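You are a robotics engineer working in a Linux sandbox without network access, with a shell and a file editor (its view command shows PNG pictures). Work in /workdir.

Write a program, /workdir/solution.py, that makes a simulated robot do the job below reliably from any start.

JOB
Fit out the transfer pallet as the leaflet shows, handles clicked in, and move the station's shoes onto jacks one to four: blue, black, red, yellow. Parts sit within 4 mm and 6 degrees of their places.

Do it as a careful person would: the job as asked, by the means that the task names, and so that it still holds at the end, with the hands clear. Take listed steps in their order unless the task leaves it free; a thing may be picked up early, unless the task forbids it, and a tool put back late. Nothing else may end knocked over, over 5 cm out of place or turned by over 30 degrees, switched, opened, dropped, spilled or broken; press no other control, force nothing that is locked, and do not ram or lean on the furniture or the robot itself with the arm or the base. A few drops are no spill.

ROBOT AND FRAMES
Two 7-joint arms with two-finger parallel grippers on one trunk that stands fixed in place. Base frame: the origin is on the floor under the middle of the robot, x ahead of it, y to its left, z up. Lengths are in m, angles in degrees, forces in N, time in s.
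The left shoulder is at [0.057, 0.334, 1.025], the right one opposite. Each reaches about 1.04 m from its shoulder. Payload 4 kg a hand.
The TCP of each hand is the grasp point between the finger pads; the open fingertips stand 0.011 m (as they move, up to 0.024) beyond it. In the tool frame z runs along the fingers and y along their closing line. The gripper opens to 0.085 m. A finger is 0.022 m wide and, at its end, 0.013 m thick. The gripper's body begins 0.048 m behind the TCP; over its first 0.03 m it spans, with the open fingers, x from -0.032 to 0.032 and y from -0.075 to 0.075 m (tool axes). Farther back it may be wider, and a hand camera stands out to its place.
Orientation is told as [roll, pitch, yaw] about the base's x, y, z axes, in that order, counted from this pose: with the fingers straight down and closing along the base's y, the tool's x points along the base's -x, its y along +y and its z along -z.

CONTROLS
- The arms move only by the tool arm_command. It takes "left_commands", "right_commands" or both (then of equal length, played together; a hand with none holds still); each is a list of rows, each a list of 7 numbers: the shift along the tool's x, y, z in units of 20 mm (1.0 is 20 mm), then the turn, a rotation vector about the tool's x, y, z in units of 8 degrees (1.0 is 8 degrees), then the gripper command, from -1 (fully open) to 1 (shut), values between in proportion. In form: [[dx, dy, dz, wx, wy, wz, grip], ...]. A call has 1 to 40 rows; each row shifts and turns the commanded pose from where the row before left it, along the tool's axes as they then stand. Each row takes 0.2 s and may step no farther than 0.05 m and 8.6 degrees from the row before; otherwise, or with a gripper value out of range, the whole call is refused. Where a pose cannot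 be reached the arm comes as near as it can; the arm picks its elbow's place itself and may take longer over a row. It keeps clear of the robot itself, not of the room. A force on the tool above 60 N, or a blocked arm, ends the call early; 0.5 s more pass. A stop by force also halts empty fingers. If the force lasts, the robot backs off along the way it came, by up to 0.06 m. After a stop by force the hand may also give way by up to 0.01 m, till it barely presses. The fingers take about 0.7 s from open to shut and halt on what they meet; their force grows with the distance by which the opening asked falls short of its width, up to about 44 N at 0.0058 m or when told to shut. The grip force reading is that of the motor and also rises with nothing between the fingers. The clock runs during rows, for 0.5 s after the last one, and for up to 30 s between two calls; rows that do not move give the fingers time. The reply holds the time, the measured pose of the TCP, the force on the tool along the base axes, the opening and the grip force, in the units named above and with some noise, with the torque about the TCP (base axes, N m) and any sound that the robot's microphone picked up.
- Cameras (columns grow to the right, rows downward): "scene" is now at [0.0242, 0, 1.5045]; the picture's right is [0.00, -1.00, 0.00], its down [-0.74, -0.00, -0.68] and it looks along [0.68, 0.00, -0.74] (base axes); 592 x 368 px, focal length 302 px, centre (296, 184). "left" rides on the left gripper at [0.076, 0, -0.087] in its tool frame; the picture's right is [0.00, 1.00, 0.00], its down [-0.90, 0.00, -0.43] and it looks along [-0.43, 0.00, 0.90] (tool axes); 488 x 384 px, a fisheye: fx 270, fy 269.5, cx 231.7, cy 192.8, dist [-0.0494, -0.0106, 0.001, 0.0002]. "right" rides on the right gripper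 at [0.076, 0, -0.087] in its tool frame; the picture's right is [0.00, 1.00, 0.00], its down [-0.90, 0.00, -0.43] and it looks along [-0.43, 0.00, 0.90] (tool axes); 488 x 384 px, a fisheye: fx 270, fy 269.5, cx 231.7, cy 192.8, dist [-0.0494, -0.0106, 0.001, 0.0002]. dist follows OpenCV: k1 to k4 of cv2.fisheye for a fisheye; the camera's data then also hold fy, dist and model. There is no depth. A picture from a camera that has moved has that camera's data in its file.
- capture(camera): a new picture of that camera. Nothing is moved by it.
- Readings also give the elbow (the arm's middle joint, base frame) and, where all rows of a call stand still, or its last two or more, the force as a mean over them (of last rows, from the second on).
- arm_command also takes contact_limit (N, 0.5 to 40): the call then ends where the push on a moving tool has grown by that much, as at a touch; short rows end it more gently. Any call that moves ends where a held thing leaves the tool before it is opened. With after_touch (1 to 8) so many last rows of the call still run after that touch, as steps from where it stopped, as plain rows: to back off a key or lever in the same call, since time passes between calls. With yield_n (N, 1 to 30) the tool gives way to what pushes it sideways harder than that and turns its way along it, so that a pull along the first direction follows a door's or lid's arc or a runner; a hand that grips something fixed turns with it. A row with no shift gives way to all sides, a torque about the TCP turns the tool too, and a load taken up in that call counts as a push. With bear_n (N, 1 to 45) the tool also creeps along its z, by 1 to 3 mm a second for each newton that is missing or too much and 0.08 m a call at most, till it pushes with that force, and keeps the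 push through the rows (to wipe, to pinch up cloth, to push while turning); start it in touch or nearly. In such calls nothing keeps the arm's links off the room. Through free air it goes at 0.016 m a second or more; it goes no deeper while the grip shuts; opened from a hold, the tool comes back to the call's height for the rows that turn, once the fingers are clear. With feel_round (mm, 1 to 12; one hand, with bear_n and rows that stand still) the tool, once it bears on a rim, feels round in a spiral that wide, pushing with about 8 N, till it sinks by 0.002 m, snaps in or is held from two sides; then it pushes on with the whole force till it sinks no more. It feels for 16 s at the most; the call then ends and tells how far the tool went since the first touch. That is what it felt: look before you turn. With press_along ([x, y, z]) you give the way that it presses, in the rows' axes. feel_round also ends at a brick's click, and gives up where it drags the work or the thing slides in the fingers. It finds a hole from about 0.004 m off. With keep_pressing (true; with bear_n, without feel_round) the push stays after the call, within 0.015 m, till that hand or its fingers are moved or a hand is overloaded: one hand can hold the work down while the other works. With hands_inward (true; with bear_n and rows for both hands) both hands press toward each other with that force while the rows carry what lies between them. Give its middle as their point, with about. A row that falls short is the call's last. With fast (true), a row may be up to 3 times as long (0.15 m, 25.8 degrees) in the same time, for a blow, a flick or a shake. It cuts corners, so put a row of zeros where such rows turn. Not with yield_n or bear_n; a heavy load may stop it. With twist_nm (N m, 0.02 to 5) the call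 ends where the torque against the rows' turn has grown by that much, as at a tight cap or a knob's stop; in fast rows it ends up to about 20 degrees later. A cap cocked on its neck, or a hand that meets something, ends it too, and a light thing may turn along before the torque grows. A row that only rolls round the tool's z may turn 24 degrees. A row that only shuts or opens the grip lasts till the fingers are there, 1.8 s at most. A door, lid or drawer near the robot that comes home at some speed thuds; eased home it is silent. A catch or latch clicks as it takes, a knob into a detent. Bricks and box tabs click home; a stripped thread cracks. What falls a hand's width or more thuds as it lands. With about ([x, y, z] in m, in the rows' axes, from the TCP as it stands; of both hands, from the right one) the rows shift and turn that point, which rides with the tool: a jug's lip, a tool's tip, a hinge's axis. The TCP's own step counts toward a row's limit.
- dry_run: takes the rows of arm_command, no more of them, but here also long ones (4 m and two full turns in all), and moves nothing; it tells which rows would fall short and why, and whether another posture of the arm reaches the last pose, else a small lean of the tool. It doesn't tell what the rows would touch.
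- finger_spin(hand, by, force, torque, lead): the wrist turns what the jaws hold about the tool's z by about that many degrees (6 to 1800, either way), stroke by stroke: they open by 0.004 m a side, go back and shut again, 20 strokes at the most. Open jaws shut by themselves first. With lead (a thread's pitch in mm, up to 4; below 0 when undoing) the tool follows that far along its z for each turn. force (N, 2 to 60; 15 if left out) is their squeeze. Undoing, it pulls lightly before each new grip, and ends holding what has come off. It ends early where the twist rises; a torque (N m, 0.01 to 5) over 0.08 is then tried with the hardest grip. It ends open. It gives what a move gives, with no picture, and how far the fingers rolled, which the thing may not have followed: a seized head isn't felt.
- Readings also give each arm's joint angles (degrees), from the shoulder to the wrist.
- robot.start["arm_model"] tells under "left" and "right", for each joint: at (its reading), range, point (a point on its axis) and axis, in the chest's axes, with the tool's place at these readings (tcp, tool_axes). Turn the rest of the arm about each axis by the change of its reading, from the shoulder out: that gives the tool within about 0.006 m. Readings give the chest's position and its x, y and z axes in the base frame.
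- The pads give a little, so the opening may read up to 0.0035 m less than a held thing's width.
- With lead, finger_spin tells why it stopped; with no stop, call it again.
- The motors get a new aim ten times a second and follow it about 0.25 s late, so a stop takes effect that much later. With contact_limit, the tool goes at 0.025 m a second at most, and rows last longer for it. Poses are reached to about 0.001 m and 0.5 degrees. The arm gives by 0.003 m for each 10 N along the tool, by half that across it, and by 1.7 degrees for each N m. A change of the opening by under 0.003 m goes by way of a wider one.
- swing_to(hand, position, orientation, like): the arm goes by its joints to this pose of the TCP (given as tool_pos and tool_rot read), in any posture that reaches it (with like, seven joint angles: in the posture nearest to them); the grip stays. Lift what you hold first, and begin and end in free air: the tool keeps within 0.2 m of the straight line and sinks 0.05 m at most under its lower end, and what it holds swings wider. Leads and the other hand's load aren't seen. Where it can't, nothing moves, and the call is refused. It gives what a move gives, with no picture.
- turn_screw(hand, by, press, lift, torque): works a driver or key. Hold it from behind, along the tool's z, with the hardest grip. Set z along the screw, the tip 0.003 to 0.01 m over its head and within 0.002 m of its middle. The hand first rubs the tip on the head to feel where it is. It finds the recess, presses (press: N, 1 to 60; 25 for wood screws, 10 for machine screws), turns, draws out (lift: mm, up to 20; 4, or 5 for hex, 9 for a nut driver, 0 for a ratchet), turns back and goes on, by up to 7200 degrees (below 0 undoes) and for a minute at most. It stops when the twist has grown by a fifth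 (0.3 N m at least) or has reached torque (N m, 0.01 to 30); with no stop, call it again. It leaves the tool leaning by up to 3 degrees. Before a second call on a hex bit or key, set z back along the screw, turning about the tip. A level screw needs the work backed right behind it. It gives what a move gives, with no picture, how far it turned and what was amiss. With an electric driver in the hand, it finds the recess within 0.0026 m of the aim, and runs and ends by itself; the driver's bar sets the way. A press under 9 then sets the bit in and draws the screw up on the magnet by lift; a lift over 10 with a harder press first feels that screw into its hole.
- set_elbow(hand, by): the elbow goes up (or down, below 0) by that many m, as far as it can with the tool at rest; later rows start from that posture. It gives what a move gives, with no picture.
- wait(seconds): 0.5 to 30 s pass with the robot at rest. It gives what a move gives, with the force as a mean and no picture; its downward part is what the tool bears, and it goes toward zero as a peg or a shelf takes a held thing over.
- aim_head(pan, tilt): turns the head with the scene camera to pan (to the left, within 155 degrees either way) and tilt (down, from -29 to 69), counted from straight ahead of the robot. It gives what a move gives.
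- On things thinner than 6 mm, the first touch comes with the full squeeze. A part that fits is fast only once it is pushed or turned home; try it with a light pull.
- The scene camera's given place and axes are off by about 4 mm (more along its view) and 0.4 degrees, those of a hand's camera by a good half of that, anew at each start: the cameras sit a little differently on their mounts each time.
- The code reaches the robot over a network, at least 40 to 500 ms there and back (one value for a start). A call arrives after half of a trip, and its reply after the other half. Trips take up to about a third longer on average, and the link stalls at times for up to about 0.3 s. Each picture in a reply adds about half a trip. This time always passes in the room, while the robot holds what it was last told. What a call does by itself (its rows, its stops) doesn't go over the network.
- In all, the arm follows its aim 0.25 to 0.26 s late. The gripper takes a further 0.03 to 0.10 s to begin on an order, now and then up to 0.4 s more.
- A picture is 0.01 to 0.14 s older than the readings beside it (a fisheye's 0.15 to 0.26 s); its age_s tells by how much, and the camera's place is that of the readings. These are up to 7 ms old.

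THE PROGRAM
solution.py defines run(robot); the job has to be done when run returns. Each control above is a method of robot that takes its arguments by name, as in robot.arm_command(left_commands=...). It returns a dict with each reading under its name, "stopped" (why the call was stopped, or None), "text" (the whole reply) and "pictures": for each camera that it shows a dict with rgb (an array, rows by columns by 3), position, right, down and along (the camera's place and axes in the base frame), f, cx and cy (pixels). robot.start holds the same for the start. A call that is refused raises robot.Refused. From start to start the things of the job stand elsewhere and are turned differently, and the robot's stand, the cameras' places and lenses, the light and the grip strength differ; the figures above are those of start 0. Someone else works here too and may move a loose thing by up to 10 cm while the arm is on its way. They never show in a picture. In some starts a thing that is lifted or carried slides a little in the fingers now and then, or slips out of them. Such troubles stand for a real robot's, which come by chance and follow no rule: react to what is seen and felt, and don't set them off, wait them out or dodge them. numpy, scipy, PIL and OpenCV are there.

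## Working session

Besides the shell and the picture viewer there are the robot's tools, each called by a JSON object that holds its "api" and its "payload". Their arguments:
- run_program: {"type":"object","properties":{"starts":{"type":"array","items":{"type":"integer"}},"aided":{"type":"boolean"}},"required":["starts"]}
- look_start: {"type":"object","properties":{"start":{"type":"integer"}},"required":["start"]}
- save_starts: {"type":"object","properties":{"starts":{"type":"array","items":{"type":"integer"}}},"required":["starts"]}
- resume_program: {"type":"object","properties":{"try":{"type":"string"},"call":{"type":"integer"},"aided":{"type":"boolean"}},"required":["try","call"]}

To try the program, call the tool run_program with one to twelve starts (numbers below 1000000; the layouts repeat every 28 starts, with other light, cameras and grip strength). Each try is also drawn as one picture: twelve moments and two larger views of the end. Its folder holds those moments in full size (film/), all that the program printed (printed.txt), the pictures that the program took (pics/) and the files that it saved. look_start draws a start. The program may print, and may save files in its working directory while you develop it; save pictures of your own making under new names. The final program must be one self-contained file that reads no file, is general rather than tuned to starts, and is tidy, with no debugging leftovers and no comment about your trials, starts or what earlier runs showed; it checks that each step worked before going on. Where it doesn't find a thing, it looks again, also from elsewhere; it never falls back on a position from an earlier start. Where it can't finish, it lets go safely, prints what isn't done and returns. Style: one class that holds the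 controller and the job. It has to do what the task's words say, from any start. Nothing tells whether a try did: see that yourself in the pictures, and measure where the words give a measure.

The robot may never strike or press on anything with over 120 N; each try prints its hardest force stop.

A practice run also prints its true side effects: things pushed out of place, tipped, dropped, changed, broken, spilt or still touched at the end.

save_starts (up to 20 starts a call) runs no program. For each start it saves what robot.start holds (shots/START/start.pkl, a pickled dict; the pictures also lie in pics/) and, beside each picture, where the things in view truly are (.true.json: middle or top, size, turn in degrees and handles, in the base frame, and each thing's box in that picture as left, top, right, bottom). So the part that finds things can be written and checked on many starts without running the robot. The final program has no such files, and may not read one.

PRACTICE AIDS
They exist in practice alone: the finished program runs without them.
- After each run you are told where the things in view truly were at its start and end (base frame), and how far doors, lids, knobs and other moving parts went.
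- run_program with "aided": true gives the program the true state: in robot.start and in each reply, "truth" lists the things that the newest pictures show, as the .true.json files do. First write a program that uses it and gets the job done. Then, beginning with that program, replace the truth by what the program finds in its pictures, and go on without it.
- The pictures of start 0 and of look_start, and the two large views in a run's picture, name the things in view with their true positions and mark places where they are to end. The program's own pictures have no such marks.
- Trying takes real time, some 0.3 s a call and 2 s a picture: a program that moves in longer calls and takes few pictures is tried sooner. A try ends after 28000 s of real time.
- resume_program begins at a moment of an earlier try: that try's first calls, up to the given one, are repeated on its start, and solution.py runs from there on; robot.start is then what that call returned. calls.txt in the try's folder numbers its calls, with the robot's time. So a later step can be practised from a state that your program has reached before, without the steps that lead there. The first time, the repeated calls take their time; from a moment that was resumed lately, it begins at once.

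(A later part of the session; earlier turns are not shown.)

```bash
cd /workdir; cat src/55_job.py | head -520
```

```text
    # ------------------------------------------------------------ moving

    def measured(self, hand):
        return pose(self.reply[hand + '_tool_pos'], turn('xyz', *self.reply[hand + '_tool_rot']) @ FINGERS_DOWN)

    def width(self, hand):
        return self.reply[hand + '_gripper_width']

    def force(self, hand):
        return np.array(self.reply[hand + '_wrist_force'])

    def load(self, hand):
        return next((part for part in self.parts if part.hand == hand), None)

    def set_aim(self, hand, tool):
        self.aim[hand] = tool
        if part := self.load(hand):
            part.frame = tool @ part.hold

    def take(self, reply):
        self.reply = reply
        self.listen(reply)

    def listen(self, reply):
        """A snap or a pop comes from the handle that is nearest to a hand."""
        snap, pop = reply['text'].rfind('snap'), reply['text'].rfind('pop')
        handles = [part for part in self.parts if part.kind == 'handle' and part.frame is not None]
        if snap != pop and handles:
            min(handles, key=lambda part: min(apart(part.frame, tool)[0] for tool in self.aim.values())).clicked = snap > pop

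    def pause(self):
        self.take(self.robot.wait(seconds=0.5))

    def send(self, hand, poses, **limits):
        """Takes a hand through poses that lie a row apart; False if it was stopped on the way."""
        for first in range(0, len(poses), 40):
            chunk = poses[first:first + 40]
            steps = inverse(np.r_[self.aim[hand][None], chunk[:-1]]) @ chunk
            rows = np.c_[steps[:, :3, 3] / 0.02, np.degrees(spin_of(steps[:, :3, :3])) / 8,
                         np.full(len(chunk), 1 - 2 * self.opening[hand] / WIDEST)]
            self.take(self.robot.arm_command(**{hand + '_commands': rows.tolist()}, **limits))
            astray = self.reply['stopped'] or 'out of reach' in self.reply['text']
            self.set_aim(hand, self.measured(hand) if astray else chunk[-1])
            self.feel_load(hand)
            if astray:
                return False
        return True

    def feel_load(self, hand):
        part = self.load(hand)
        if part and self.width(hand) < 0.35 * part.width:
            self.lose(part)
            raise RuntimeError(f'the {part.name} has left the {hand} hand')

    def glide(self, hand, goal, stride=0.02, **limits):
        return self.send(hand, sweep(self.aim[hand], goal, stride=stride), **limits)

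    def set_opening(self, hand, opening):
        if opening != self.opening[hand]:
            self.opening[hand] = opening
            self.send(hand, np.array([self.aim[hand]] * 2))

    def relief(self, hand):
        """How high a hand and its load have to pass over each cell of the plan."""
        heights = np.zeros(PLAN.shape[:2], np.float32)
        if self.inland is not None:
            other = OTHER[hand]
            points = np.r_[self.obstacles(self.load(hand)), carry(self.aim[other], hand_shape(85).skin)]
            blind = not self.load(hand) or any(part.frame is None for part in self.parts)
            heights[self.inland > -0.03] = self.bench + (0.11 if blind else 0.005)
            np.maximum.at(heights, plan_cells(points), points[:, 2])
        return cv2.dilate(heights, cv2.getStructuringElement(cv2.MORPH_ELLIPSE, (9, 9))) + 0.022

    def body(self, hand):
        """Points on a hand and on what it holds, in the tool frame."""
        part, skin = self.load(hand), hand_shape(round(self.width(hand) / MM)).skin
        return np.r_[skin, carry(part.hold, part.shape.probes)] if part else skin

    def headroom(self, hand, tools):
        """By how much each tool pose has to be raised to pass over all that is under the hand and its load."""
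        points = carry(tools, self.body(hand))
        return (self.relief(hand)[plan_cells(points)] - points[..., 2]).max(axis=-1).clip(0)

    def travel(self, hand, goal):
        """Up, over all that stands between, and down to a pose."""
        for attempt in range(3):
            if alike(self.aim[hand], goal, 0.004, 2):
                return
            joints = self.reply[hand + '_joint angles']
            if attempt or joints[1] < 0 or abs(joints[2]) > 75 and not self.load(hand):
                self.unwind(hand)
            twist, stride = SIDE[hand] * self.reply[hand + '_joint angles'][6], 0.025 if self.load(hand) else 0.035
            path = np.r_[self.aim[hand][None], course(hand, self.aim[hand], goal, twist, stride)]
            needed = maximum_filter(path[:, 2, 3] + self.headroom(hand, path), 3, mode='nearest')
            path[:, 2, 3] = np.minimum(np.maximum.accumulate(needed), np.maximum.accumulate(needed[::-1])[::-1])
            self.send(hand, through(self.aim[hand], *(within_reach(hand, tool) for tool in path), goal, stride=stride))
        if not alike(self.aim[hand], goal, 0.008, 4):
            raise RuntimeError(f'the {hand} hand did not get where it was sent')

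    def unwind(self, hand):
        """Lifts a hand clear and brings its arm back to the posture with the elbow up."""
        self.glide(hand, within_reach(hand, shifted(self.aim[hand], UP * self.headroom(hand, shifted(self.aim[hand], -UP * 0.06)))))
        tool = self.aim[hand]
        _, roll, bend, twist = posture(hand, tool)
        like = [-SIDE[hand] * bearing(hand, backed(tool, WRIST)[:3, 3]), 35, 0, 80, SIDE[hand] * roll, bend, SIDE[hand] * twist]
        try:
            self.take(self.robot.swing_to(hand=hand, position=tool[:3, 3].tolist(), like=np.array(like).tolist(),
                                          orientation=Rotation.from_matrix(tool[:3, :3] @ FINGERS_DOWN).as_euler('xyz', degrees=True).tolist()))
        except self.robot.Refused:
            self.take(self.robot.set_elbow(hand=hand, by=0.3))
        self.set_aim(hand, self.measured(hand))
        self.feel_load(hand)

    def call_on(self, hand):
        """Gets the other arm out of this one's way."""
        self.travel(OTHER[hand], home(OTHER[hand]))

    def back_off(self, hand, distance=APPROACH):
        self.glide(hand, backed(self.aim[hand], distance), stride=0.01)

    def relax(self, hand, idle):
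        """Gives way to what pushes a hand sideways."""
        for _ in range(2):
            self.pause()
            push = (self.force(hand) - idle) * (1, 1, 0)
            if np.linalg.norm(push) < 2.5:
                break
            self.glide(hand, shifted(self.aim[hand], np.clip(0.25 * MM * push, -0.003, 0.003)))

    # ------------------------------------------------------------ seeing

    def look(self, camera):
        self.pause()
        reply = self.robot.capture(camera=camera)
        self.listen(reply)
        picture = reply['pictures'][camera]
        self.pictures += 1
        view = develop(picture, self.gains[camera])
        self.gains[camera], view.camera = view.gain, camera
        frame = pose(picture['position'], Rotation.from_matrix(np.c_[picture['right'], picture['down'], picture['along']]).as_matrix())
        if camera in HANDS:
            tool = frame @ inverse(CAMERA)
            self.set_aim(camera, pose((tool + self.measured(camera))[:3, 3] / 2, tool[:3, :3]))
            self.feel_load(camera)
            frame = self.aim[camera] @ CAMERA
        view.frame, view.hands = frame @ self.mounts[camera], []
        for hand, tool in self.aim.items():
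            elbow = np.array(self.reply[hand + '_elbow'])
            view.hands += [(hand_shape(round(self.width(hand) / MM)), tool), limb(shoulder(hand), elbow), limb(elbow, backed(tool, WRIST)[:3, 3])]
        return expect(view, self.things())

    def render(self, views, *without):
        return [expect(view, self.things(*without)) for view in views]

    def look_from(self, hand, tools):
        views = []
        for tool in tools:
            self.travel(hand, tool)
            self.set_opening(hand, WIDEST)
            views.append(self.look(hand))
        return views

    def look_round(self, hand, point, count=3):
        self.call_on(hand)
        return self.look_from(hand, unlike(hand, vantages(hand, point, 0.24, self.bench + 0.15, self.pictures)[:130], count))

    def tour(self):
        """Pictures of all that the arms can reach, from the head and from both hands; each tour takes them a little differently."""
        for hand in HANDS:
            self.travel(hand, home(hand))
        views = [self.look('scene')]
        for hand, sideways in (('left', (0.47, 0.15)), ('right', (-0.5, -0.15))):
            points = [(0.59, sideways[0], 0), (0.78, 0.85 * sideways[0], 0), (0.78, 0.7 * sideways[1], 0), (0.59, sideways[1], 0)]
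            points = points + UP * (self.bench + 0.02) + np.random.default_rng(self.pictures).uniform(-0.03, 0.03, (4, 3)) * (0.5, 1, 0)
            self.call_on(hand)
            views += self.look_from(hand, [looking_at(point, pointing(tilt), 0.33) for point, tilt in zip(points, (20, 32, 32, 20))])
        return views

    def survey(self):
        """Finds the pallet, calibrates the cameras on it, then finds all else."""
        views = self.tour()
        pallet = find_fixture(views, shape_of('pallet'), 'yellow', self.bench + PALLET_HEIGHT * MM, 0.55, 0.95)
        if pallet.quality < 0.35:
            raise RuntimeError('the pallet is not in the pictures')
        for hand in HANDS[::-1]:
            views += self.look_round(hand, carry(pallet.frame, (0, 0.07 * SIDE[hand] + 0.07, 0)), 4)
        frame, errors = calibrate(views, shape_of('pallet'), pallet.frame)
        for camera, error in errors.items():
            self.mounts[camera] = self.mounts[camera] @ error
        for view in views:
            view.frame = view.frame @ errors[view.camera]
        self.settle_in(views, frame)

    def settle_in(self, views, frame):
        self.fixtures = {'pallet': SimpleNamespace(shape=shape_of('pallet'), frame=frame)}
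        x, self.bench = frame[0, 3], frame[2, 3] - PALLET_HEIGHT * MM
        self.inland = bench_map(views, self.bench)
        for kinds in (['shoe'], TELLTALES):
            for name, (telltale, height, nearest, farthest) in FIXTURES.items():
                wide = self.render(views[:9], self.fixtures.get(name))
                found = find_fixture(wide, shape_of(name), telltale, self.bench + height * MM, x + nearest, x + farthest)
                self.fixtures[name] = SimpleNamespace(shape=shape_of(name), frame=found.frame)
            self.locate(views, kinds)
        self.refit(views, 'station', leeway(5, 5, 1, 0.01, 0.01, 2))

    def refit(self, views, name, errors):
        """Fits a fixture anew; what stands in it goes with it. False if it does not show where it was."""
        fixture = self.fixtures[name]
        seen = judged(views, fixture.shape, *fit(self.render(views, fixture), fixture.shape, fixture.frame, errors, reaches=(6, 4, 3, 2, 2)))
        if seen.match > STILL:
            for part in [self.filler(*place) for place in PLACES if name == 'pallet']:
                if part:
                    part.frame = seen.frame @ inverse(fixture.frame) @ part.frame
            fixture.frame = seen.frame
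        return seen.match > STILL or seen.covered < 0.15

    def lose(self, part):
        if part.hand:
            part.last = shifted(part.frame, UP * (self.bench - part.frame[2, 3]))
        elif part.frame is not None:
            part.last = part.frame
        part.frame, part.hand, part.hunch = None, None, part.last

    def review(self, views, *without):
        """Checks the resting parts that show well; those that are not where they were count as lost."""
        self.render(views)
        shoes = np.array([place[1, 3] for name, place in PLACES if name in SHOE_ORDER and self.filler(name, place)])
        covered = [self.filler(name, place) for name, place in PLACES if name in ('post', 'rest') and place[1, 3] in shoes]
        for part in self.things(*self.fixtures.values(), *covered, *without):
            close = [view for view in views if np.linalg.norm(view.frame[:3, 3] - part.frame[:3, 3]) < 0.42]
            if close and not part.hand and resemblance(close, part.shape, part.frame)[1] > 0.4:
                seen = judged(close, part.shape, *fit(self.render(close, part), part.shape, part.frame, leeway(2, 2, 2, 1.5, 1.5, 2), reaches=(5, 3, 2)))
                if missing(part, seen):
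                    self.lose(part)
                elif len(close) > 2 and seen.match > PLAIN and not sits(part, seen.frame, 0.0035, 5):
                    part.frame = seen.frame
                self.render(close)

    def locate(self, views, kinds=TELLTALES):
        """Finds lost parts in the views: first where they would be expected, then wherever their colours show."""
        inside = self.inland[::2, ::2] > -0.01
        spots = PLAN[::2, ::2][inside.any(axis=1)][:, inside.any(axis=0)]
        grid = (spots[:, :, None] + UP * (self.bench + np.arange(0.006, 0.15, 0.012))[:, None]).astype(np.float32)
        for kind in kinds:
            shape, tried = shape_of('leather' if kind == 'shoe' else kind), []
            hints = [part.last for part in self.lost(kind) if part.last is not None]
            hints += [self.fixtures['station'].frame @ jack for jack in JACKS if kind == 'shoe']
            for number in range(5):
                names = [part.name for part in self.lost(kind)]
                if not names:
                    break
                self.render(views)
                paints = [paint for paint in TELLTALES[kind] if number and (paint not in SHOE_ORDER or paint in names)]
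                seeds = [(paint, seed) for paint in paints for seed in clusters(views, [paint], grid, shape.radius / 0.06, len(names) + 2 * number - 2)]
                for paint, seed in seeds:
                    if all(paint != old or np.linalg.norm(seed - spot) > 0.02 for old, spot in tried) and (close := nearest_views(views, seed)):
                        tried.append((paint, seed))
                        hints.append(find_near(close, shape, seed, paint, self.bench).frame)
                finds = [refine(close, shape, frame) for frame in hints if (close := nearest_views(views, carry(frame, shape.middle)))]
                hints = [found.frame for found in sorted(finds, key=merit_of, reverse=True) if found.quality > 0.6 * SURE]
                hints = [frame for frame in hints if self.plausible(shape, frame) and not self.adopt(views, kind, shape, frame, SURE + 0.1 * (number < 2))]
            for part, frame in zip(self.lost(kind), hints):
                part.hunch = frame

    def lost(self, kind):
        return [part for part in self.parts if part.kind == kind and part.frame is None]

    def plausible(self, shape, frame):
        """Whether a thing could rest at a pose: on the bench or on something else, and not inside it."""
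        points = carry(frame, shape.skin)
        gaps = cKDTree(self.obstacles()).query(points, distance_upper_bound=0.01)[0]
        lowest = points[:, 2].min() - self.bench
        return (self.inland[plan_cells(carry(frame, shape.middle))] > -0.015 and lowest > -0.006
                and min(lowest, gaps.min()) < 0.006 and (gaps < 0.004).mean() < 0.4)

    def adopt(self, views, kind, shape, frame, bar):
        """Gives a find of some quality to the lost part that it looks like; on the leaflet, or where the fingers have shut on
        nothing, it has to be better."""
        lost = self.lost(kind)
        close = self.render(nearest_views(views, carry(frame, shape.middle))) if lost else []
        if not close:
            return False
        found = refine(close, shape, frame, reaches=(3, 2))
        if kind == 'shoe':
            colour = max(SHOE_ORDER, key=lambda name: resemblance(close, shape_of(name), frame, [name])[0] - 0.15 * (name == 'black'))
            lost = [part for part in lost if part.name == colour]
        decoys = np.concatenate([carry(self.fixtures['leaflet'].frame, shape_of('leaflet').skin), *self.phantoms])
        bar += 0.15 * (cKDTree(decoys).query(carry(frame, shape.probes))[0].min() < 0.015)
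        if not lost or found.quality < bar or found.covered < 0.9:
            return False
        part = min(lost, key=lambda part: np.inf if part.last is None else apart(part.last, frame)[0])
        unmoved = part.last is not None and apart(part.last, frame)[0] < 0.004
        part.clicked, part.alarms = part.clicked and unmoved, (part.alarms + 1) * unmoved
        part.frame, part.searches = self.grounded(found.frame), 0
        return True

    def grounded(self, frame):
        """The pose, at the exact height of the bench, a socket or a jack if it stands upright about that high."""
        floors = np.array([0, RACK_HEIGHT - SOCKET_DEPTH, PALLET_HEIGHT - SOCKET_DEPTH, STATION_HEIGHT + PLATE_TOP - STATION_SINK,
                           PALLET_HEIGHT + PLATE_TOP - SOCKET_DEPTH]) * MM
        on_rack = (np.abs(carry(inverse(self.fixtures['rack'].frame), frame[:3, 3])[:2]) < (0.025, 0.39)).all()
        drops = frame[2, 3] - self.bench - (floors[1:2] if on_rack else np.delete(floors, 1))
        drop = drops[np.abs(drops).argmin()]
        return shifted(frame, -UP * drop) if frame[2, 2] > 0.9999 and abs(drop) < 0.004 else frame

    def search(self, part):
        """Looks for a part where it was last or where something like it has shown and, if that has failed, everywhere."""
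        part.searches += 1
        if part.hunch is None or part.searches % 2 == 0:
            views = self.tour()
        else:
            point = carry(part.hunch, part.shape.middle)
            views = self.look_round('left' if point[1] > 0.03 else 'right', point, 4) + [self.look('scene')]
        self.review(views)
        self.locate(views)

    def check(self):
        """A last look at the pallet from several sides."""
        views = self.look_round('right', self.on_pallet(pose((0, 0, 0.04)))[:3, 3], 4)
        self.refit(views, 'pallet', leeway(2, 2, 1, 0.01, 0.01, 0.5))
        self.review(views)

    # ------------------------------------------------------------ handling

    def fetch(self, part, plan):
        part.moves += 1
        if not np.isfinite(plan.cost):
            if part.moves % 2 < 1:
                self.drag(part)
            self.lose(part)
            raise RuntimeError(f'no grip gets the {part.name} on its way')
        hand = plan.hand
        self.call_on(hand)
        self.travel(hand, backed(part.frame @ plan.grip.frame, APPROACH))
        self.close_on(hand, part, plan.grip)
        part.last = part.frame
        self.attach(hand, part, plan.grip)
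        self.glide(hand, within_reach(hand, shifted(self.aim[hand], UP * 0.03)), stride=0.005)
        part.clicked, part.presses = False, 0
        self.sight_load(part)

    def close_on(self, hand, part, grip):
        """From the start of the way in: looks, goes in, looks again and shuts the fingers on a part."""
        try:
            self.set_opening(hand, grip.opening)
            for arrived in (False, True):
                self.sight_part(hand, part, arrived)
                tool = part.frame @ grip.frame
                if not arrived:
                    self.glide(hand, backed(tool, APPROACH))
                if not self.glide(hand, tool, stride=0.005, contact_limit=6) and not alike(self.aim[hand], tool, 0.004, 4):
                    part.shunned.append((hand, grip.frame))
                    raise RuntimeError(f'the {hand} hand met something on its way to the {part.name}')
            self.set_opening(hand, 0.0)
            width = self.width(hand)
            if not max(0.004, grip.width - 0.010) < width < grip.width + 0.007:
                part.shunned.append((hand, grip.frame))
                self.set_opening(hand, grip.opening)
                if not part.hand:
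                    self.phantoms += [carry(part.frame, part.shape.probes)] * (width < 0.004)
                    self.lose(part)
                raise RuntimeError(f'the {hand} hand did not shut on the {part.name}')
        except RuntimeError:
            self.back_off(hand)
            raise

    def sight_part(self, hand, part, arrived):
        """Measures a part in a picture from the hand that is to take it, and checks on what stands around it."""
        view = self.look(hand)
        fresh = not arrived and not part.hand
        if fresh:
            known = len(self.things())
            self.review([view], part)
            if len(self.things()) < known:
                raise RuntimeError(f'something near the {part.name} has moved')
        seen = (track if fresh else follow)(self.render([view], part), part.shape, part.frame, self.doubt(part, 7 if fresh else 2.5))
        if seen.covered > 0.1 and missing(part, seen, STILL if fresh else STILL - 0.17):
            if not part.hand:
                self.lose(part)
            raise RuntimeError(f'the {part.name} is not where it was')
        middle, before, part.frame = pose(part.shape.middle), part.frame, seen.frame
        if not alike(before @ middle, part.frame @ middle, 0.008, 10):
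            raise RuntimeError(f'the {part.name} has shifted')

    def doubt(self, part, sideways):
        """How far a part may be from where it is thought to be: neither higher nor tilted if it stands upright."""
        leaning = 0.01 if part.frame[2, 2] > 0.9999 and not part.hand else 2
        return leeway(sideways, sideways, leaning, leaning, leaning, sideways)

    def attach(self, hand, part, grip):
        """Measures a part in the shut fingers before it is moved."""
        view, = self.render([self.look(hand)], part)
        seen = follow([view], part.shape, part.frame, self.doubt(part, 2.5))
        part.hand, part.grip, part.width, part.misses = hand, grip.frame, self.width(hand) + 0.001, 0
        self.note_hold(part, seen.frame if seen.match > STILL - 0.1 else part.frame, view)

    def note_hold(self, part, frame, view):
        """Keeps how a part lies in the hand, and how it looks from there so that a slide will show."""
        part.frame, part.hold, part.unsure = frame, inverse(self.aim[part.hand]) @ frame, False
        part.seeming = as_seen(view, part.shape, frame)
        part.bar = min(judged([view], part.seeming, *fit([view], part.seeming, frame, leeway(*[0.1] * 6), reaches=(2,))).match - 0.15, 0.55)

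    def play(self, part):
        """How a held part may have moved between the pads: mostly down, or about their closing line. Returns errors and their axes."""
        pads = backed(self.aim[part.hand], 0.01 - fingertip(part.width))
        down = np.degrees(np.arctan2(-pads[2, 0], -pads[2, 2]))
        return (leeway(2.5, 1.5, 4, 2, 9, 2) if part.kind == 'shoe' else leeway(2.5, 0.5, 4, 0.5, 5, 0.7)), pads @ pose(rotation=turn('y', down))

    def sight_load(self, part):
        """Follows a small slide of a held part in that hand's picture; after a large one its pose is unsure."""
        view, = self.render([self.look(part.hand)], part)
        seen = follow([view], part.seeming, part.frame, *self.play(part))
        part.unsure |= seen.match < part.bar or not alike(seen.frame, part.frame, 0.012, 9)
        if seen.match > part.bar and edge_shift(view, part.seeming, part.frame, seen.frame) > 2.5:
            part.frame, part.hold = seen.frame, inverse(self.aim[part.hand]) @ seen.frame
        return view

    def measure_load(self, part):
        """Measures a part that is held between the arms in pictures from both hands; False if it does not show there."""
        other = OTHER[part.hand]
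        tools = vantages(other, carry(part.frame, part.shape.middle), 0.17 + 1.2 * part.shape.radius, self.bench + 0.13, self.pictures)
        clear = self.headroom(other, tools) == 0
        views = self.look_from(other, unlike(other, tools[clear & np.isfinite(reaching_over(other, tools))][:80], 2 + part.unsure))
        views = self.render(views + [self.look(part.hand)], part)
        errors, axes = self.play(part)
        errors = np.hypot(errors, leeway(1, 1, 1, 1, 1, 1))
        seen = track(views, part.shape, part.frame, errors, axes)
        if seen.match < PLAIN:
            seen = max(seen, track(views, part.shape, part.frame, errors * (3, 1.5, 2, 3, 5, 3), axes), key=merit_of)
        self.note_hold(part, seen.frame, views[-1])
        return seen.match > STILL - 0.05

    def inspect(self, part):
        """Shows a held part to the other hand, tipping it as little as may be."""
        hand = part.hand
        tools = pose(self.meeting_point(), ATTITUDES) @ pose(-part.shape.middle) @ inverse(part.hold)
        tool = tools[(reaching_over(hand, tools) - 10 * ATTITUDES[:, 2] @ part.frame[2, :3]).argmin()]
        self.call_on(hand)
        self.travel(hand, within_reach(hand, shifted(tool, UP * self.headroom(hand, tool))))
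        return self.measure_load(part)

    def deliver(self, part):
        part.moves += 0.5
        if part.moves > MOST_MOVES + 1 or part.unsure and not self.inspect(part):
            return self.abandon(part)
        goals, clear_of = part.errand
        plan = self.plan(part, goals if part.moves < MOST_MOVES and part.misses < 2 else [], clear_of=clear_of)
        if not np.isfinite(plan.cost):
            self.abandon(part)
        elif plan.taking:
            self.hand_over(part, plan)
        else:
            self.set_down(part, plan)

    def hand_over(self, part, plan):
        giver, taker = part.hand, OTHER[part.hand]
        self.call_on(giver)
        tools = {giver: plan.target @ inverse(part.hold), taker: plan.target @ plan.taking.frame}
        points = np.concatenate([carry(tools[giver], self.body(giver)), carry(tools[taker], self.body(taker))])
        rise = max(0, (self.relief(giver)[plan_cells(points)] - points[:, 2]).max())
        self.travel(giver, within_reach(giver, shifted(tools[giver], UP * rise)))
        before = part.hold
        if not self.measure_load(part):
            return self.abandon(part)
        if not alike(before @ plan.taking.frame, part.hold @ plan.taking.frame, 0.008, 8):
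            return
        try:
            self.travel(taker, backed(part.frame @ plan.taking.frame, 2 * APPROACH))
            self.glide(taker, backed(part.frame @ plan.taking.frame, APPROACH), contact_limit=8)
            self.close_on(taker, part, plan.taking)
        except RuntimeError:
            part.shunned.append((taker, plan.taking.frame))
            raise
        release = part.width + SLACKS[0][0]
        self.attach(taker, part, plan.taking)
        self.set_opening(giver, min(release, WIDEST))
        self.back_off(giver, 2 * APPROACH)
        self.call_on(taker)
        self.sight_load(part)

    def set_down(self, part, plan):
        """Brings a part over its place, lowers it till it sits, and lets go."""
        hand, target = part.hand, plan.target
        hover = UP * (target.depth + 0.015)
        self.call_on(hand)
        self.travel(hand, shifted(target.frame, hover) @ inverse(part.hold))
        for spiral in (5, 8):
            seat = self.line_up(part, target, hover)
            if self.insert(part, seat, target, spiral):
                break
            self.glide(hand, shifted(self.aim[hand], UP * (hover[2] - self.height_over(part, seat))), stride=0.005)
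        else:
            part.misses, part.unsure = part.misses + 1, True
            part.shunned += [(hand, inverse(part.hold))] * (part.misses > 1)
            part.moves += 2 * (part.misses > 2)
            raise RuntimeError(f'the {part.name} does not go into its place')
        part.hand, part.frame, part.alarms = None, seat, 0
        self.setbacks *= target.base != 'pallet'
        self.set_opening(hand, plan.release)
        self.back_off(hand)
        self.review([self.look(hand)])

    def line_up(self, part, target, hover):
        """Measures part and place in one picture taken from over the place; returns the part's pose when it sits."""
        hand, seat = part.hand, target.frame
        for _ in range(3):
            view = self.sight_load(part)
            if part.unsure:
                raise RuntimeError(f'the {part.name} has slid in the fingers')
            if target.base:
                self.refit([view], target.base, leeway(1.5, 1.5, 0.5, 0.01, 0.01, 0.2))
                seat = self.fixtures[target.base].frame @ target.local
            goal = shifted(seat, hover) @ inverse(part.hold)
            if alike(self.aim[hand], goal, 0.008, 3):
                break
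            self.glide(hand, goal, stride=0.006)
        return seat

    def height_over(self, part, seat):
        return (self.measured(part.hand) @ part.hold)[2, 3] - seat[2, 3]
```

```bash
cd /workdir; sed -n 520,620p src/55_job.py; cat src/45_grips.py src/40_arm.py
```

```text
        return (self.measured(part.hand) @ part.hold)[2, 3] - seat[2, 3]

    def bear_down(self, hand, poses, force, **how):
        """Takes a hand through poses while it pushes straight down."""
        self.send(hand, poses, bear_n=force, press_along=(-UP @ self.aim[hand][:3, :3]).tolist(), **how)
        self.set_aim(hand, self.measured(hand))

    def insert(self, part, seat, target, spiral):
        """Lowers a part till it touches, feels for the hole if that is the rim, and presses it home; True if it is in."""
        hand, tool = part.hand, seat @ inverse(part.hold)
        snapping = part.kind == 'handle' and target.base

        def on_rim():
            return self.height_over(part, seat) > max(target.depth - 0.006, 0.005)

        def home():
            return part.clicked if snapping else self.height_over(part, seat) < 0.0025

        self.glide(hand, shifted(tool, UP * (target.depth + 0.006)), stride=0.004)
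        self.set_aim(hand, self.measured(hand))
        idle = self.force(hand)
        self.send(hand, through(self.aim[hand], shifted(tool, UP * (target.depth + 0.003)), shifted(tool, -UP * 0.008), stride=0.0015), contact_limit=3)
        if target.depth and on_rim():
            self.bear_down(hand, self.aim[hand][None], 3, feel_round=spiral)
        for force in (6, 10) if target.depth else ():
            if not home() and not on_rim():
                self.relax(hand, idle)
                self.glide(hand, shifted(self.aim[hand], -UP * (self.height_over(part, seat) + (force + 4) * MM)), stride=0.0015, contact_limit=force)
        if part.clicked:
            return True
        if abs(self.height_over(part, seat)) > 0.004:
            self.sight_load(part)
        if part.kind == 'shoe' and target.depth and not on_rim():
            self.relax(hand, idle)
            frame = self.measured(hand) @ part.hold
            self.glide(hand, pose(frame[:3, 3], turn('z', heading(seat) - heading(frame))) @ pose(-frame[:3, 3]) @ self.aim[hand])
        return not target.depth or not part.unsure and self.height_over(part, seat) < (0.005 if part.kind in ('post', 'rest') else 0.008)

    def abandon(self, part):
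        """Lowers a part that has nowhere to go, as it is held, onto a free spot of the bench and lets go."""
        hand, middle = part.hand, carry(part.frame, part.shape.middle)
        spots = PLAN[::5, ::5][self.inland[::5, ::5] > 0.05] + UP * self.bench
        gaps = cKDTree(self.obstacles(part)).query(spots, distance_upper_bound=0.1)[0]
        prices = 4 * ramp(gaps, 0.1, 0.02) + 4 * ramp(self.inland[plan_cells(spots)], 0.14, 0.05) + np.linalg.norm(spots - middle, axis=1)
        height = middle[2] - carry(self.aim[hand], self.body(hand))[:, 2].min()
        tools = pose(spots[:, None] + UP * (height + 0.03), turn('z', range(-90, 91, 30))) @ pose(-middle) @ self.aim[hand]
        prices = (prices[:, None] + strain(hand, tools).clip(0, 20) + strain(hand, shifted(tools, UP * 0.1)).clip(0, 20)).ravel()
        best = np.argsort(prices)[:500]
        tools = tools.reshape(-1, 4, 4)[best]
        tool = tools[(prices[best] + 60 * self.headroom(hand, tools)).argmin()]
        with suppress(RuntimeError):
            self.call_on(hand)
            self.travel(hand, shifted(tool, UP * self.headroom(hand, tool)))
        lowest = carry(self.aim[hand], self.body(hand))[:, 2].min()
        self.glide(hand, shifted(self.aim[hand], UP * (self.bench - 0.01 - lowest)), stride=0.004, contact_limit=3)
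        part.last, part.hand = part.frame, None
        self.lose(part)
        self.set_opening(hand, min(part.width + SLACKS[0][0], WIDEST))
        self.back_off(hand)

    def touch(self, part, point, force):
        """Comes down on a point of a part with the shut fingertips till they push with a force; returns the hand."""
        rotations = pointing(*np.meshgrid((10, 20, 30, 40), range(-60, 61, 30), range(-150, 151, 30))).reshape(-1, 3, 3)
        tools = backed(pose(point, rotations), fingertip(0))
        crowding = 5 * ramp(room(tools, np.zeros(len(tools)), self.obstacles(part)), 0.02, 0.002) + 5 * tools[:, 2, 2]
        costs = np.array([strain(hand, tools) for hand in HANDS]) + crowding + self.whim(len(tools))
        side, k = np.unravel_index(costs.argmin(), costs.shape)
        hand = HANDS[side]
        self.call_on(hand)
        self.travel(hand, shifted(tools[k], UP * 0.04))
        self.set_opening(hand, 0.0)
        self.glide(hand, shifted(tools[k], UP * 0.012), stride=0.005, contact_limit=force)
        self.glide(hand, shifted(tools[k], -UP * (0.008 + 0.0005 * force)), stride=0.002, contact_limit=force)
        return hand

    def press(self, part):
        """Presses a handle that stands in its holes till it clicks."""
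        part.presses += 1
        self.back_off(self.touch(part, carry(part.frame, (0, 0, part.shape.vertices[:, 2].max())), 10 + 10 * part.presses))

    def drag(self, part):
        """Draws a part that no grip can get at a little way toward the side where there is most room."""
        points, tree = carry(part.frame, part.shape.skin), self.obstacles(part)
        tree = cKDTree(tree[tree[:, 2] > points[:, 2].min() + 0.004])
        ways = turn('z', range(0, 360, 20))[:, :, 0] * 0.035
        free = [np.minimum(tree.query(points[::5] + share * way)[0], 0.015).mean() for way in ways for share in (0.3, 1)]
        inland = self.inland[plan_cells(points.mean(axis=0) + ways)].clip(0, 0.08)
        way = ways[(np.reshape(free, (-1, 2)).mean(axis=1) + 0.2 * inland + 0.001 * self.whim(len(ways))).argmax()]
        hand = self.touch(part, points[(points[:, 2] - 0.5 * np.linalg.norm(points - points.mean(axis=0), axis=1)).argmax()], 3)
        self.bear_down(hand, sweep(self.aim[hand], shifted(self.aim[hand], way), stride=0.004), 6)
        self.back_off(hand)


def run(robot):
    Job(robot).run()

# ---------------------------------------------------------------- grips

# Where a part may be pinched: a point (mm), the axis along which the fingers close, and a cost for that place.
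SITES = {
    'handle': [((0, 0, 53.5), 'y', 0), ((-22, 0, 53.5), 'y', 1), ((22, 0, 53.5), 'y', 1),
               ((-18, 0, 53.5), 'z', 0.3), ((18, 0, 53.5), 'z', 0.3), ((-40, 0, 20), 'x', 1.5), ((40, 0, 20), 'x', 1.5)],
    'post': [((0, 0, 47), 'y', 0), ((0, 0, 44.5), 'x', 0.6), ((0, 0, 18), 'y', 0.3), ((0, 0, 18), 'x', 0.4)],
    'rest': [((0, 0, 84), 'x', 0), ((0, 0, 92), 'y', 0.2), ((0, 0, 62), 'x', 0.2), ((0, 0, 62), 'y', 0.2),
             ((0, 0, 25), 'x', 0.4), ((0, 0, 25), 'y', 0.4)],
    'shoe': [((-19, 0, 65), 'y', 0), ((-6, 0, 66), 'y', 0), ((-30, 0, 64), 'y', 0), ((-92, 0, 73), 'y', 0),
             ((-14, 0, 14), 'y', 1.0), ((-96, 2, 68), 'z', 0)]}
SHOE_SAG = ((-120, -95, -75, -55, -35, -20, -8, 10), (3.5, 2, 2.5, 3, 0.8, 0, 0.4, 1.5))     # cost by the x (mm) at which the pads touch a shoe
CLOSING = {'x': turn('z', 90), 'y': np.eye(3), 'z': turn('x', 90)}
DEPTHS = ((18, 0), (10, 0.1), (3, 0.5), (-3, 1.0))      # fingertips beyond the site (mm), and the cost of so shallow a grip
SLACKS = ((0.026, 0), (0.016, 0.2), (0.010, 0.6), (0.006, 0.7))     # opening beyond the part's width, and the cost of so little
APPROACH = 0.07
FIELD_CORNER, FIELD_CELL, FIELD_SIZE = np.array([-0.076, 0.0, -0.40], np.float32), 0.002, (104, 56, 230)


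@lru_cache(maxsize=None)
def hand_field(opening):
    """Distances (mm) from the space that the hand sweeps on its way in, over a grid on one side of the tool frame.
    They count less toward the wrist, whose place is less exact than that of the fingers."""
    grid = FIELD_CORNER + np.moveaxis(np.indices(FIELD_SIZE, np.float32), 0, -1) * np.float32(FIELD_CELL)
    field = np.full(FIELD_SIZE, 25, np.float32)
    for frame, half in zip(*hand_blocks(opening)):
        extent = np.abs(frame[:3, :3]) @ half + 0.033
        low, high = (((frame[:3, 3] + side * extent - FIELD_CORNER) / FIELD_CELL).astype(int).clip(0) for side in (-1, 1))
        near = tuple(map(slice, low, high + 1))
        outside = np.maximum(np.abs(carry(inverse(frame), grid[near])) - half, 0)
        field[near] = np.minimum(field[near], np.linalg.norm(outside, axis=-1) / MM - 8 * ramp(grid[near][..., 2], -0.07, -0.2))
    cells = 2 * round(APPROACH / FIELD_CELL / 2)
    field = minimum_filter1d(field, cells + 1, axis=2, mode='nearest', origin=-cells // 2)
    field[:, :, 0] = 25
    return field.clip(0).round().astype(np.uint8)


def whole(opening):
    """An opening in mm, rounded to one of a few steps."""
    return np.minimum(4 * np.round(np.asarray(opening) / MM / 4), WIDEST / MM).astype(int)


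def room(tools, openings, points):
    """For each tool pose and opening, the least distance (m) between the points and the hand on its way in."""
    gaps = np.zeros(len(tools))
    for k, (frame, opening) in enumerate(zip(inverse(tools).astype(np.float32), whole(openings))):
        local = carry(frame, points)
        local[:, 1] = np.abs(local[:, 1])
        cells = ((local - FIELD_CORNER) / np.float32(FIELD_CELL) + 0.5).astype(np.int32)
        gaps[k] = hand_field(opening).take(np.ravel_multi_index(cells.T, FIELD_SIZE, mode='clip')).min(initial=25) * MM
    return gaps


def pinched(points):
    """Width and middle of what lies between the pads, given its skin in the tool frame, and how many of its points
    touch a pad; none count if the two contacts lie so far aslant that it would twist out."""
    between = points[(np.abs(points[:, 0]) < 0.011) & (points[:, 2] < 0) & (points[:, 2] > -0.036) & (np.abs(points[:, 1]) < 0.042)]
    if len(between) < 6:
        return 0.0, np.zeros(3), 0
    low, high = between[:, 1].min(), between[:, 1].max()
    one, other = between[between[:, 1] < low + 0.002], between[between[:, 1] > high - 0.002]
    opposed = np.linalg.norm(one[:, None, ::2] - other[:, ::2], axis=2).min() < 0.003 + 0.25 * (high - low)
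    middle = (one.mean(axis=0) + other.mean(axis=0)) / 2 * (1, 0, 1) + (0, (high + low) / 2, 0)
    return high - low, middle, opposed * min(len(one), len(other))


def rough_sites(kind, shape):
    """Places all over a part, for when it lies so that none of the usual ones is free."""
    points = [shape.skin[np.linalg.norm(shape.skin - seed, axis=1) < 0.025].mean(axis=0) for seed in shape.skin[thinned(shape.skin, 14)]]
    closings = [*CLOSING.values(), *(turn('x', roll) for roll in (30, 60, 120, 150) if kind == 'shoe')]
    return [(point, closing, np.linalg.norm(point - shape.skin.mean(axis=0)) / 0.025) for point, closing in product(points, closings)]


@lru_cache(maxsize=None)
def grips_of(kind, rough=False):
    """All ways to hold a part: the tool's pose in the part's frame, the width held, and a cost."""
    shape = shape_of('leather' if kind == 'shoe' else kind)
    sites = [(np.multiply(point, MM), CLOSING[axis], cost) for point, axis, cost in SITES[kind]]
    sites += rough_sites(kind, shape) if rough else []
    skews = (0, -12, 12) if rough else (0, -8, 8) if kind == 'shoe' else (0,)
    frames, widths, costs = [], [], []
    for (point, closing, cost), angle, skew, (depth, shallow) in product(sites, range(0, 360, 15 + 9 * rough), skews, DEPTHS[rough:]):
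        tips = pose(point, closing @ turn('YX', angle, skew)) @ pose((0, 0, depth * MM))
        if point[0] < -0.06 and abs(tips[0, 2]) > 0.72:       # taken end on, a shoe's tapering toe squeezes out
            continue
        width, middle, touching = pinched(carry(inverse(tips), shape.skin))
        tool = tips @ pose((0, middle[1], -fingertip(width)))
        sag = np.interp(carry(tips, middle)[0] / MM, *SHOE_SAG) if kind == 'shoe' else 0
        if touching * shape.grain ** 2 > 30 and width < 0.072 and room(tool[None], [width + 0.012], shape.skin)[0] >= 0.003:
            frames += [tool, tool @ pose(rotation=turn('z', 180))]
            widths += [width] * 2
            costs += [cost + sag + shallow + abs(skew) / 5 + 0.8 * ramp(touching * shape.grain ** 2, 200, 30)] * 2
    return SimpleNamespace(frames=np.array(frames), widths=np.array(widths), costs=np.array(costs), margin=0.002 if rough else 0.004)


def rate(grips, frame, obstacles, bench, wanted=True, release=False):
    """What it costs each hand to grip a part that rests at a pose, or to release it there, and the best opening for each grip."""
    tools, margin = frame @ grips.frames, min(grips.margin, 0.002) if release else grips.margin
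    costs = np.array([strain(hand, tools) for hand in HANDS]) + 0.25 * (np.degrees(np.arccos(-tools[:, 2, 2].clip(-1, 1))) / 45) ** 2
    usable = np.flatnonzero((np.isfinite(costs) & wanted).any(axis=0))
    lowest = np.array([carry(tools[k], hand_shape(whole(grips.widths[k]).item()).skin)[:, 2].min() for k in usable]) - bench
    usable, lowest = usable[lowest > grips.margin - 0.003], lowest[lowest > grips.margin - 0.003]
    obstacles = obstacles[np.linalg.norm(obstacles - frame[:3, 3], axis=1) < 0.32]
    crowding, openings = np.full(len(tools), np.inf), np.zeros(len(tools))
    for slack, price in SLACKS[:3 + release]:
        todo = crowding[usable] > price + 0.1
        opening = whole(grips.widths[usable[todo]] + slack) * MM
        gaps = room(tools[usable[todo]], opening, obstacles)
        cost = np.where(gaps >= margin, price + 3 * ramp(gaps, 0.014, 0.002) ** 2 + 0.5 * ramp(lowest[todo], 0.005, 0), np.inf)
        better = cost < crowding[usable[todo]]
        crowding[usable[todo][better]], openings[usable[todo][better]] = cost[better], opening[better]
    return costs + crowding, openings


def alike(frames, frame, distance=0.012, degrees=20):
    return ((np.linalg.norm(frames[..., :3, 3] - frame[:3, 3], axis=-1) < distance)
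            & ((frames[..., :3, :3] * frame[:3, :3]).sum(axis=(-1, -2)) > 1 + 2 * np.cos(np.radians(degrees))))


def varied(grips, costs, count=70):
    """Indices of the cheapest grips, leaving out those much like a cheaper one."""
    left, chosen = np.argsort(costs)[:np.isfinite(costs).sum()], []
    while len(left) and len(chosen) < count:
        chosen.append(left[0])
        left = left[~alike(grips.frames[left], grips.frames[left[0]])]
    return np.array(chosen, int)


def reaching_over(hand, tools):
    """How awkward tool poses are for an arm that has to keep to its own side of the other."""
    own_side = -SIDE[hand] * tools[..., 1, 2]
    return np.where(own_side > 0.15, strain(hand, tools) + 2 * ramp(own_side, 0.6, 0.15) + 4 * ramp(tools[..., 2, 2], -0.3, 0.5), np.inf)


def meeting(giver, shape, point, given, given_costs, taken, taken_costs):
    """The cheapest way to pass a part from hand to hand at a point: its cost, both grips' indices and the part's pose."""
    spots = pose(point, ATTITUDES) @ pose(-shape.middle)

    def gaps(moving, some, standing, one):
        skin = carry(standing.frames[one], hand_shape(whole(standing.widths[one]).item()).skin)
        return room(moving.frames[some], moving.widths[some] + SLACKS[0][0], skin)

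    gives, takes = varied(given, given_costs), varied(taken, taken_costs)
    best = (np.inf, 0, 0, None)
    if len(gives) and len(takes):
        gap = np.minimum([gaps(taken, takes, given, g) for g in gives], np.transpose([gaps(given, gives, taken, t) for t in takes]))
        pairs = np.where(gap > 0.005 + given.margin, 3 * ramp(gap, 0.025, 0.008), np.inf) + given_costs[gives, None] + taken_costs[takes]
        taking = reaching_over(OTHER[giver], spots @ taken.frames[takes, None])
        for g, costs, giving in zip(gives, pairs, reaching_over(giver, spots @ given.frames[gives, None])):
            totals = costs[:, None] + 0.5 * (giving + taking)
            t, spot = np.unravel_index(totals.argmin(), totals.shape)
            best = min(best, (totals[t, spot], g, takes[t], spots[spot]), key=lambda option: option[0])
    return best

# ---------------------------------------------------------------- the arms

HANDS = ('left', 'right')
OTHER = {'left': 'right', 'right': 'left'}
SIDE = {'left': 1, 'right': -1}
FINGERS_DOWN = np.diag([-1.0, 1.0, -1.0])       # the tool's axes when its orientation reads zero
UPPER_ARM, FOREARM, WRIST, REACH = 0.4208, 0.3143, 0.310, 0.718


def shoulder(hand):
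    return np.array([0.059, 0.334 * SIDE[hand], 1.025])


def angle_about(axis, a, b):
    return np.degrees(np.arctan2((np.cross(a, b) * axis).sum(axis=-1), (a * b).sum(axis=-1)))


def posture(hand, tools):
    """With the elbow up: the wrist's distance from the shoulder, and its roll, bend and twist in degrees."""
    pointer = tools[..., :3, 2]
    out = tools[..., :3, 3] - WRIST * pointer - shoulder(hand)
    distance = np.linalg.norm(out, axis=-1, keepdims=True)
    side = unit(np.cross(UP, out))
    along = (distance ** 2 + UPPER_ARM ** 2 - FOREARM ** 2) / (2 * distance)
    elbow = along * unit(out) + np.sqrt(np.maximum(UPPER_ARM ** 2 - along ** 2, 0)) * np.cross(unit(out), side)
    forearm = unit(out - elbow)
    hinge = unit(np.cross(forearm, pointer))
    return (distance[..., 0], angle_about(forearm, side, hinge), angle_about(hinge, forearm, pointer),
            angle_about(pointer, hinge, -tools[..., :3, 1]))


def strain(hand, tools):
    """How awkward tool poses are for an arm; infinite where it cannot take them."""
    distance, roll, bend, twist = posture(hand, tools)
    cost = (ramp(distance, 0.66, REACH) ** 2 + ramp(distance, 0.45, 0.3) + ramp(bend, 90, 110) + ramp(bend, 30, 10)
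            + ramp(np.abs(roll), 60, 120) + (twist / 160) ** 2)
    able = (distance < REACH) & (distance > 0.3) & (bend < 110) & (bend > 10) & (np.abs(roll) < 120) & (np.abs(twist) < 160)
    return np.where(able, cost, np.inf)


def within_reach(hand, tool):
    """The pose, drawn level toward the shoulder if it lies too far out."""
    out = tool[:3, 3] - WRIST * tool[:3, 2] - shoulder(hand)
    excess = np.linalg.norm(out[:2]) - np.sqrt(max((REACH + 0.004) ** 2 - out[2] ** 2, 0))
    return shifted(tool, -max(excess, 0) * unit(out * (1, 1, 0)))


def sweep(start, goal, extra=0.0, stride=0.035):
    """Poses a row apart along a straight line; the tool's z takes its shortest arc, extra adds whole turns about it."""
    axis = unit(np.cross(start[:3, 2], goal[:3, 2]))
    swing = axis * np.arccos(np.clip(start[:3, 2] @ goal[:3, 2], -1, 1))
    twist = angle_about(goal[:3, 2], spin(swing) @ start[:3, 0], goal[:3, 0]) + extra
    count = 1 + int(max(apart(start, goal)[0] / stride, np.hypot(np.degrees(np.linalg.norm(swing)), twist) / min(7.5, 800 * stride)))
    shares = np.arange(1, count + 1) / count
    return pose(start[:3, 3] + shares[:, None] * (goal - start)[:3, 3],
                spin(shares[:, None] * swing) @ start[:3, :3] @ turn('z', shares * twist))


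def through(*stops, stride=0.035):
    """Poses a row apart from the first stop, which is left out, through all others."""
    return np.concatenate([sweep(start, goal, stride=stride) for start, goal in zip(stops, stops[1:])])


def course(hand, start, goal, twist, stride):
    """The way between two tool poses that suits the arm best, given the wrist's twist now: straight, or by an easy pose."""
    def trouble(path):
        distance, roll, bend, twists = posture(hand, path)
        twists = np.unwrap(np.r_[twist, twists], period=360)[1:]
        return len(path) + 10 * (ramp(distance, 0.34, 0.28) + ramp(bend, 105, 120) + ramp(bend, 15, 0) + ramp(np.abs(roll), 115, 150)
                                 + 10 * ramp(np.abs(twists), 163, 200)).sum()

    paths = [sweep(start, goal, extra, stride) for extra in (0, -360, 360)]
    middle = (start[:3, 3] + goal[:3, 3]) / 2
    for tilt, share in product((15, 40), (0.2, 0.5, 0.8)):
        easy = pose(middle, pointing(tilt, bearing(hand, middle), share * twist + (1 - share) * posture(hand, goal)[3]))
        paths.append(through(start, easy, goal, stride=stride))
    return min(paths, key=trouble)


def bearing(hand, point):
    return np.degrees(np.arctan2(point[1] - shoulder(hand)[1], point[0] - shoulder(hand)[0]))


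def home(hand):
    """Out to the side, clear of the other arm and of the head's view."""
    return pose((0.5, 0.62 * SIDE[hand], 1.02), pointing(20, 30 * SIDE[hand]))


def looking_at(point, rotation, distance):
    """The tool pose that has the point a little above the middle of its camera's picture, clear of the fingers."""
    return pose(point, rotation) @ inverse(pose(carry(CAMERA, (0, -0.08 * distance, distance))))


def vantages(hand, point, distance, floor, seed):
    """Tool poses above a floor that look at a point from all sorts of sides, the easiest first."""
    chance = np.random.default_rng(seed)
    rotations = pointing(chance.uniform(5, 70, 600), bearing(hand, point) + chance.uniform(-80, 80, 600), chance.uniform(-100, 100, 600))
    tools = looking_at(point, rotations, distance)
    lowest = carry(tools, hand_shape(85).skin)[..., 2].min(axis=1)
    tools = shifted(tools, (tools @ CAMERA)[:, :3, 2] * (np.maximum(floor - lowest, 0) / (tools @ CAMERA)[:, 2, 2])[:, None])
    effort = strain(hand, tools) + 8 * np.linalg.norm(tools[:, :3, 3] - point, axis=1)
    return tools[np.argsort(effort)[:np.isfinite(effort).sum()]]


def unlike(hand, tools, count):
    """So many tool poses that differ as much as may be, in the order of the wrist's twist."""
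    chosen = tools[thinned(np.c_[2 * (tools @ CAMERA)[:, :3, 2], tools[:, :3, 1]], count)] if len(tools) else tools
    return chosen[np.argsort(posture(hand, chosen)[3])]
```

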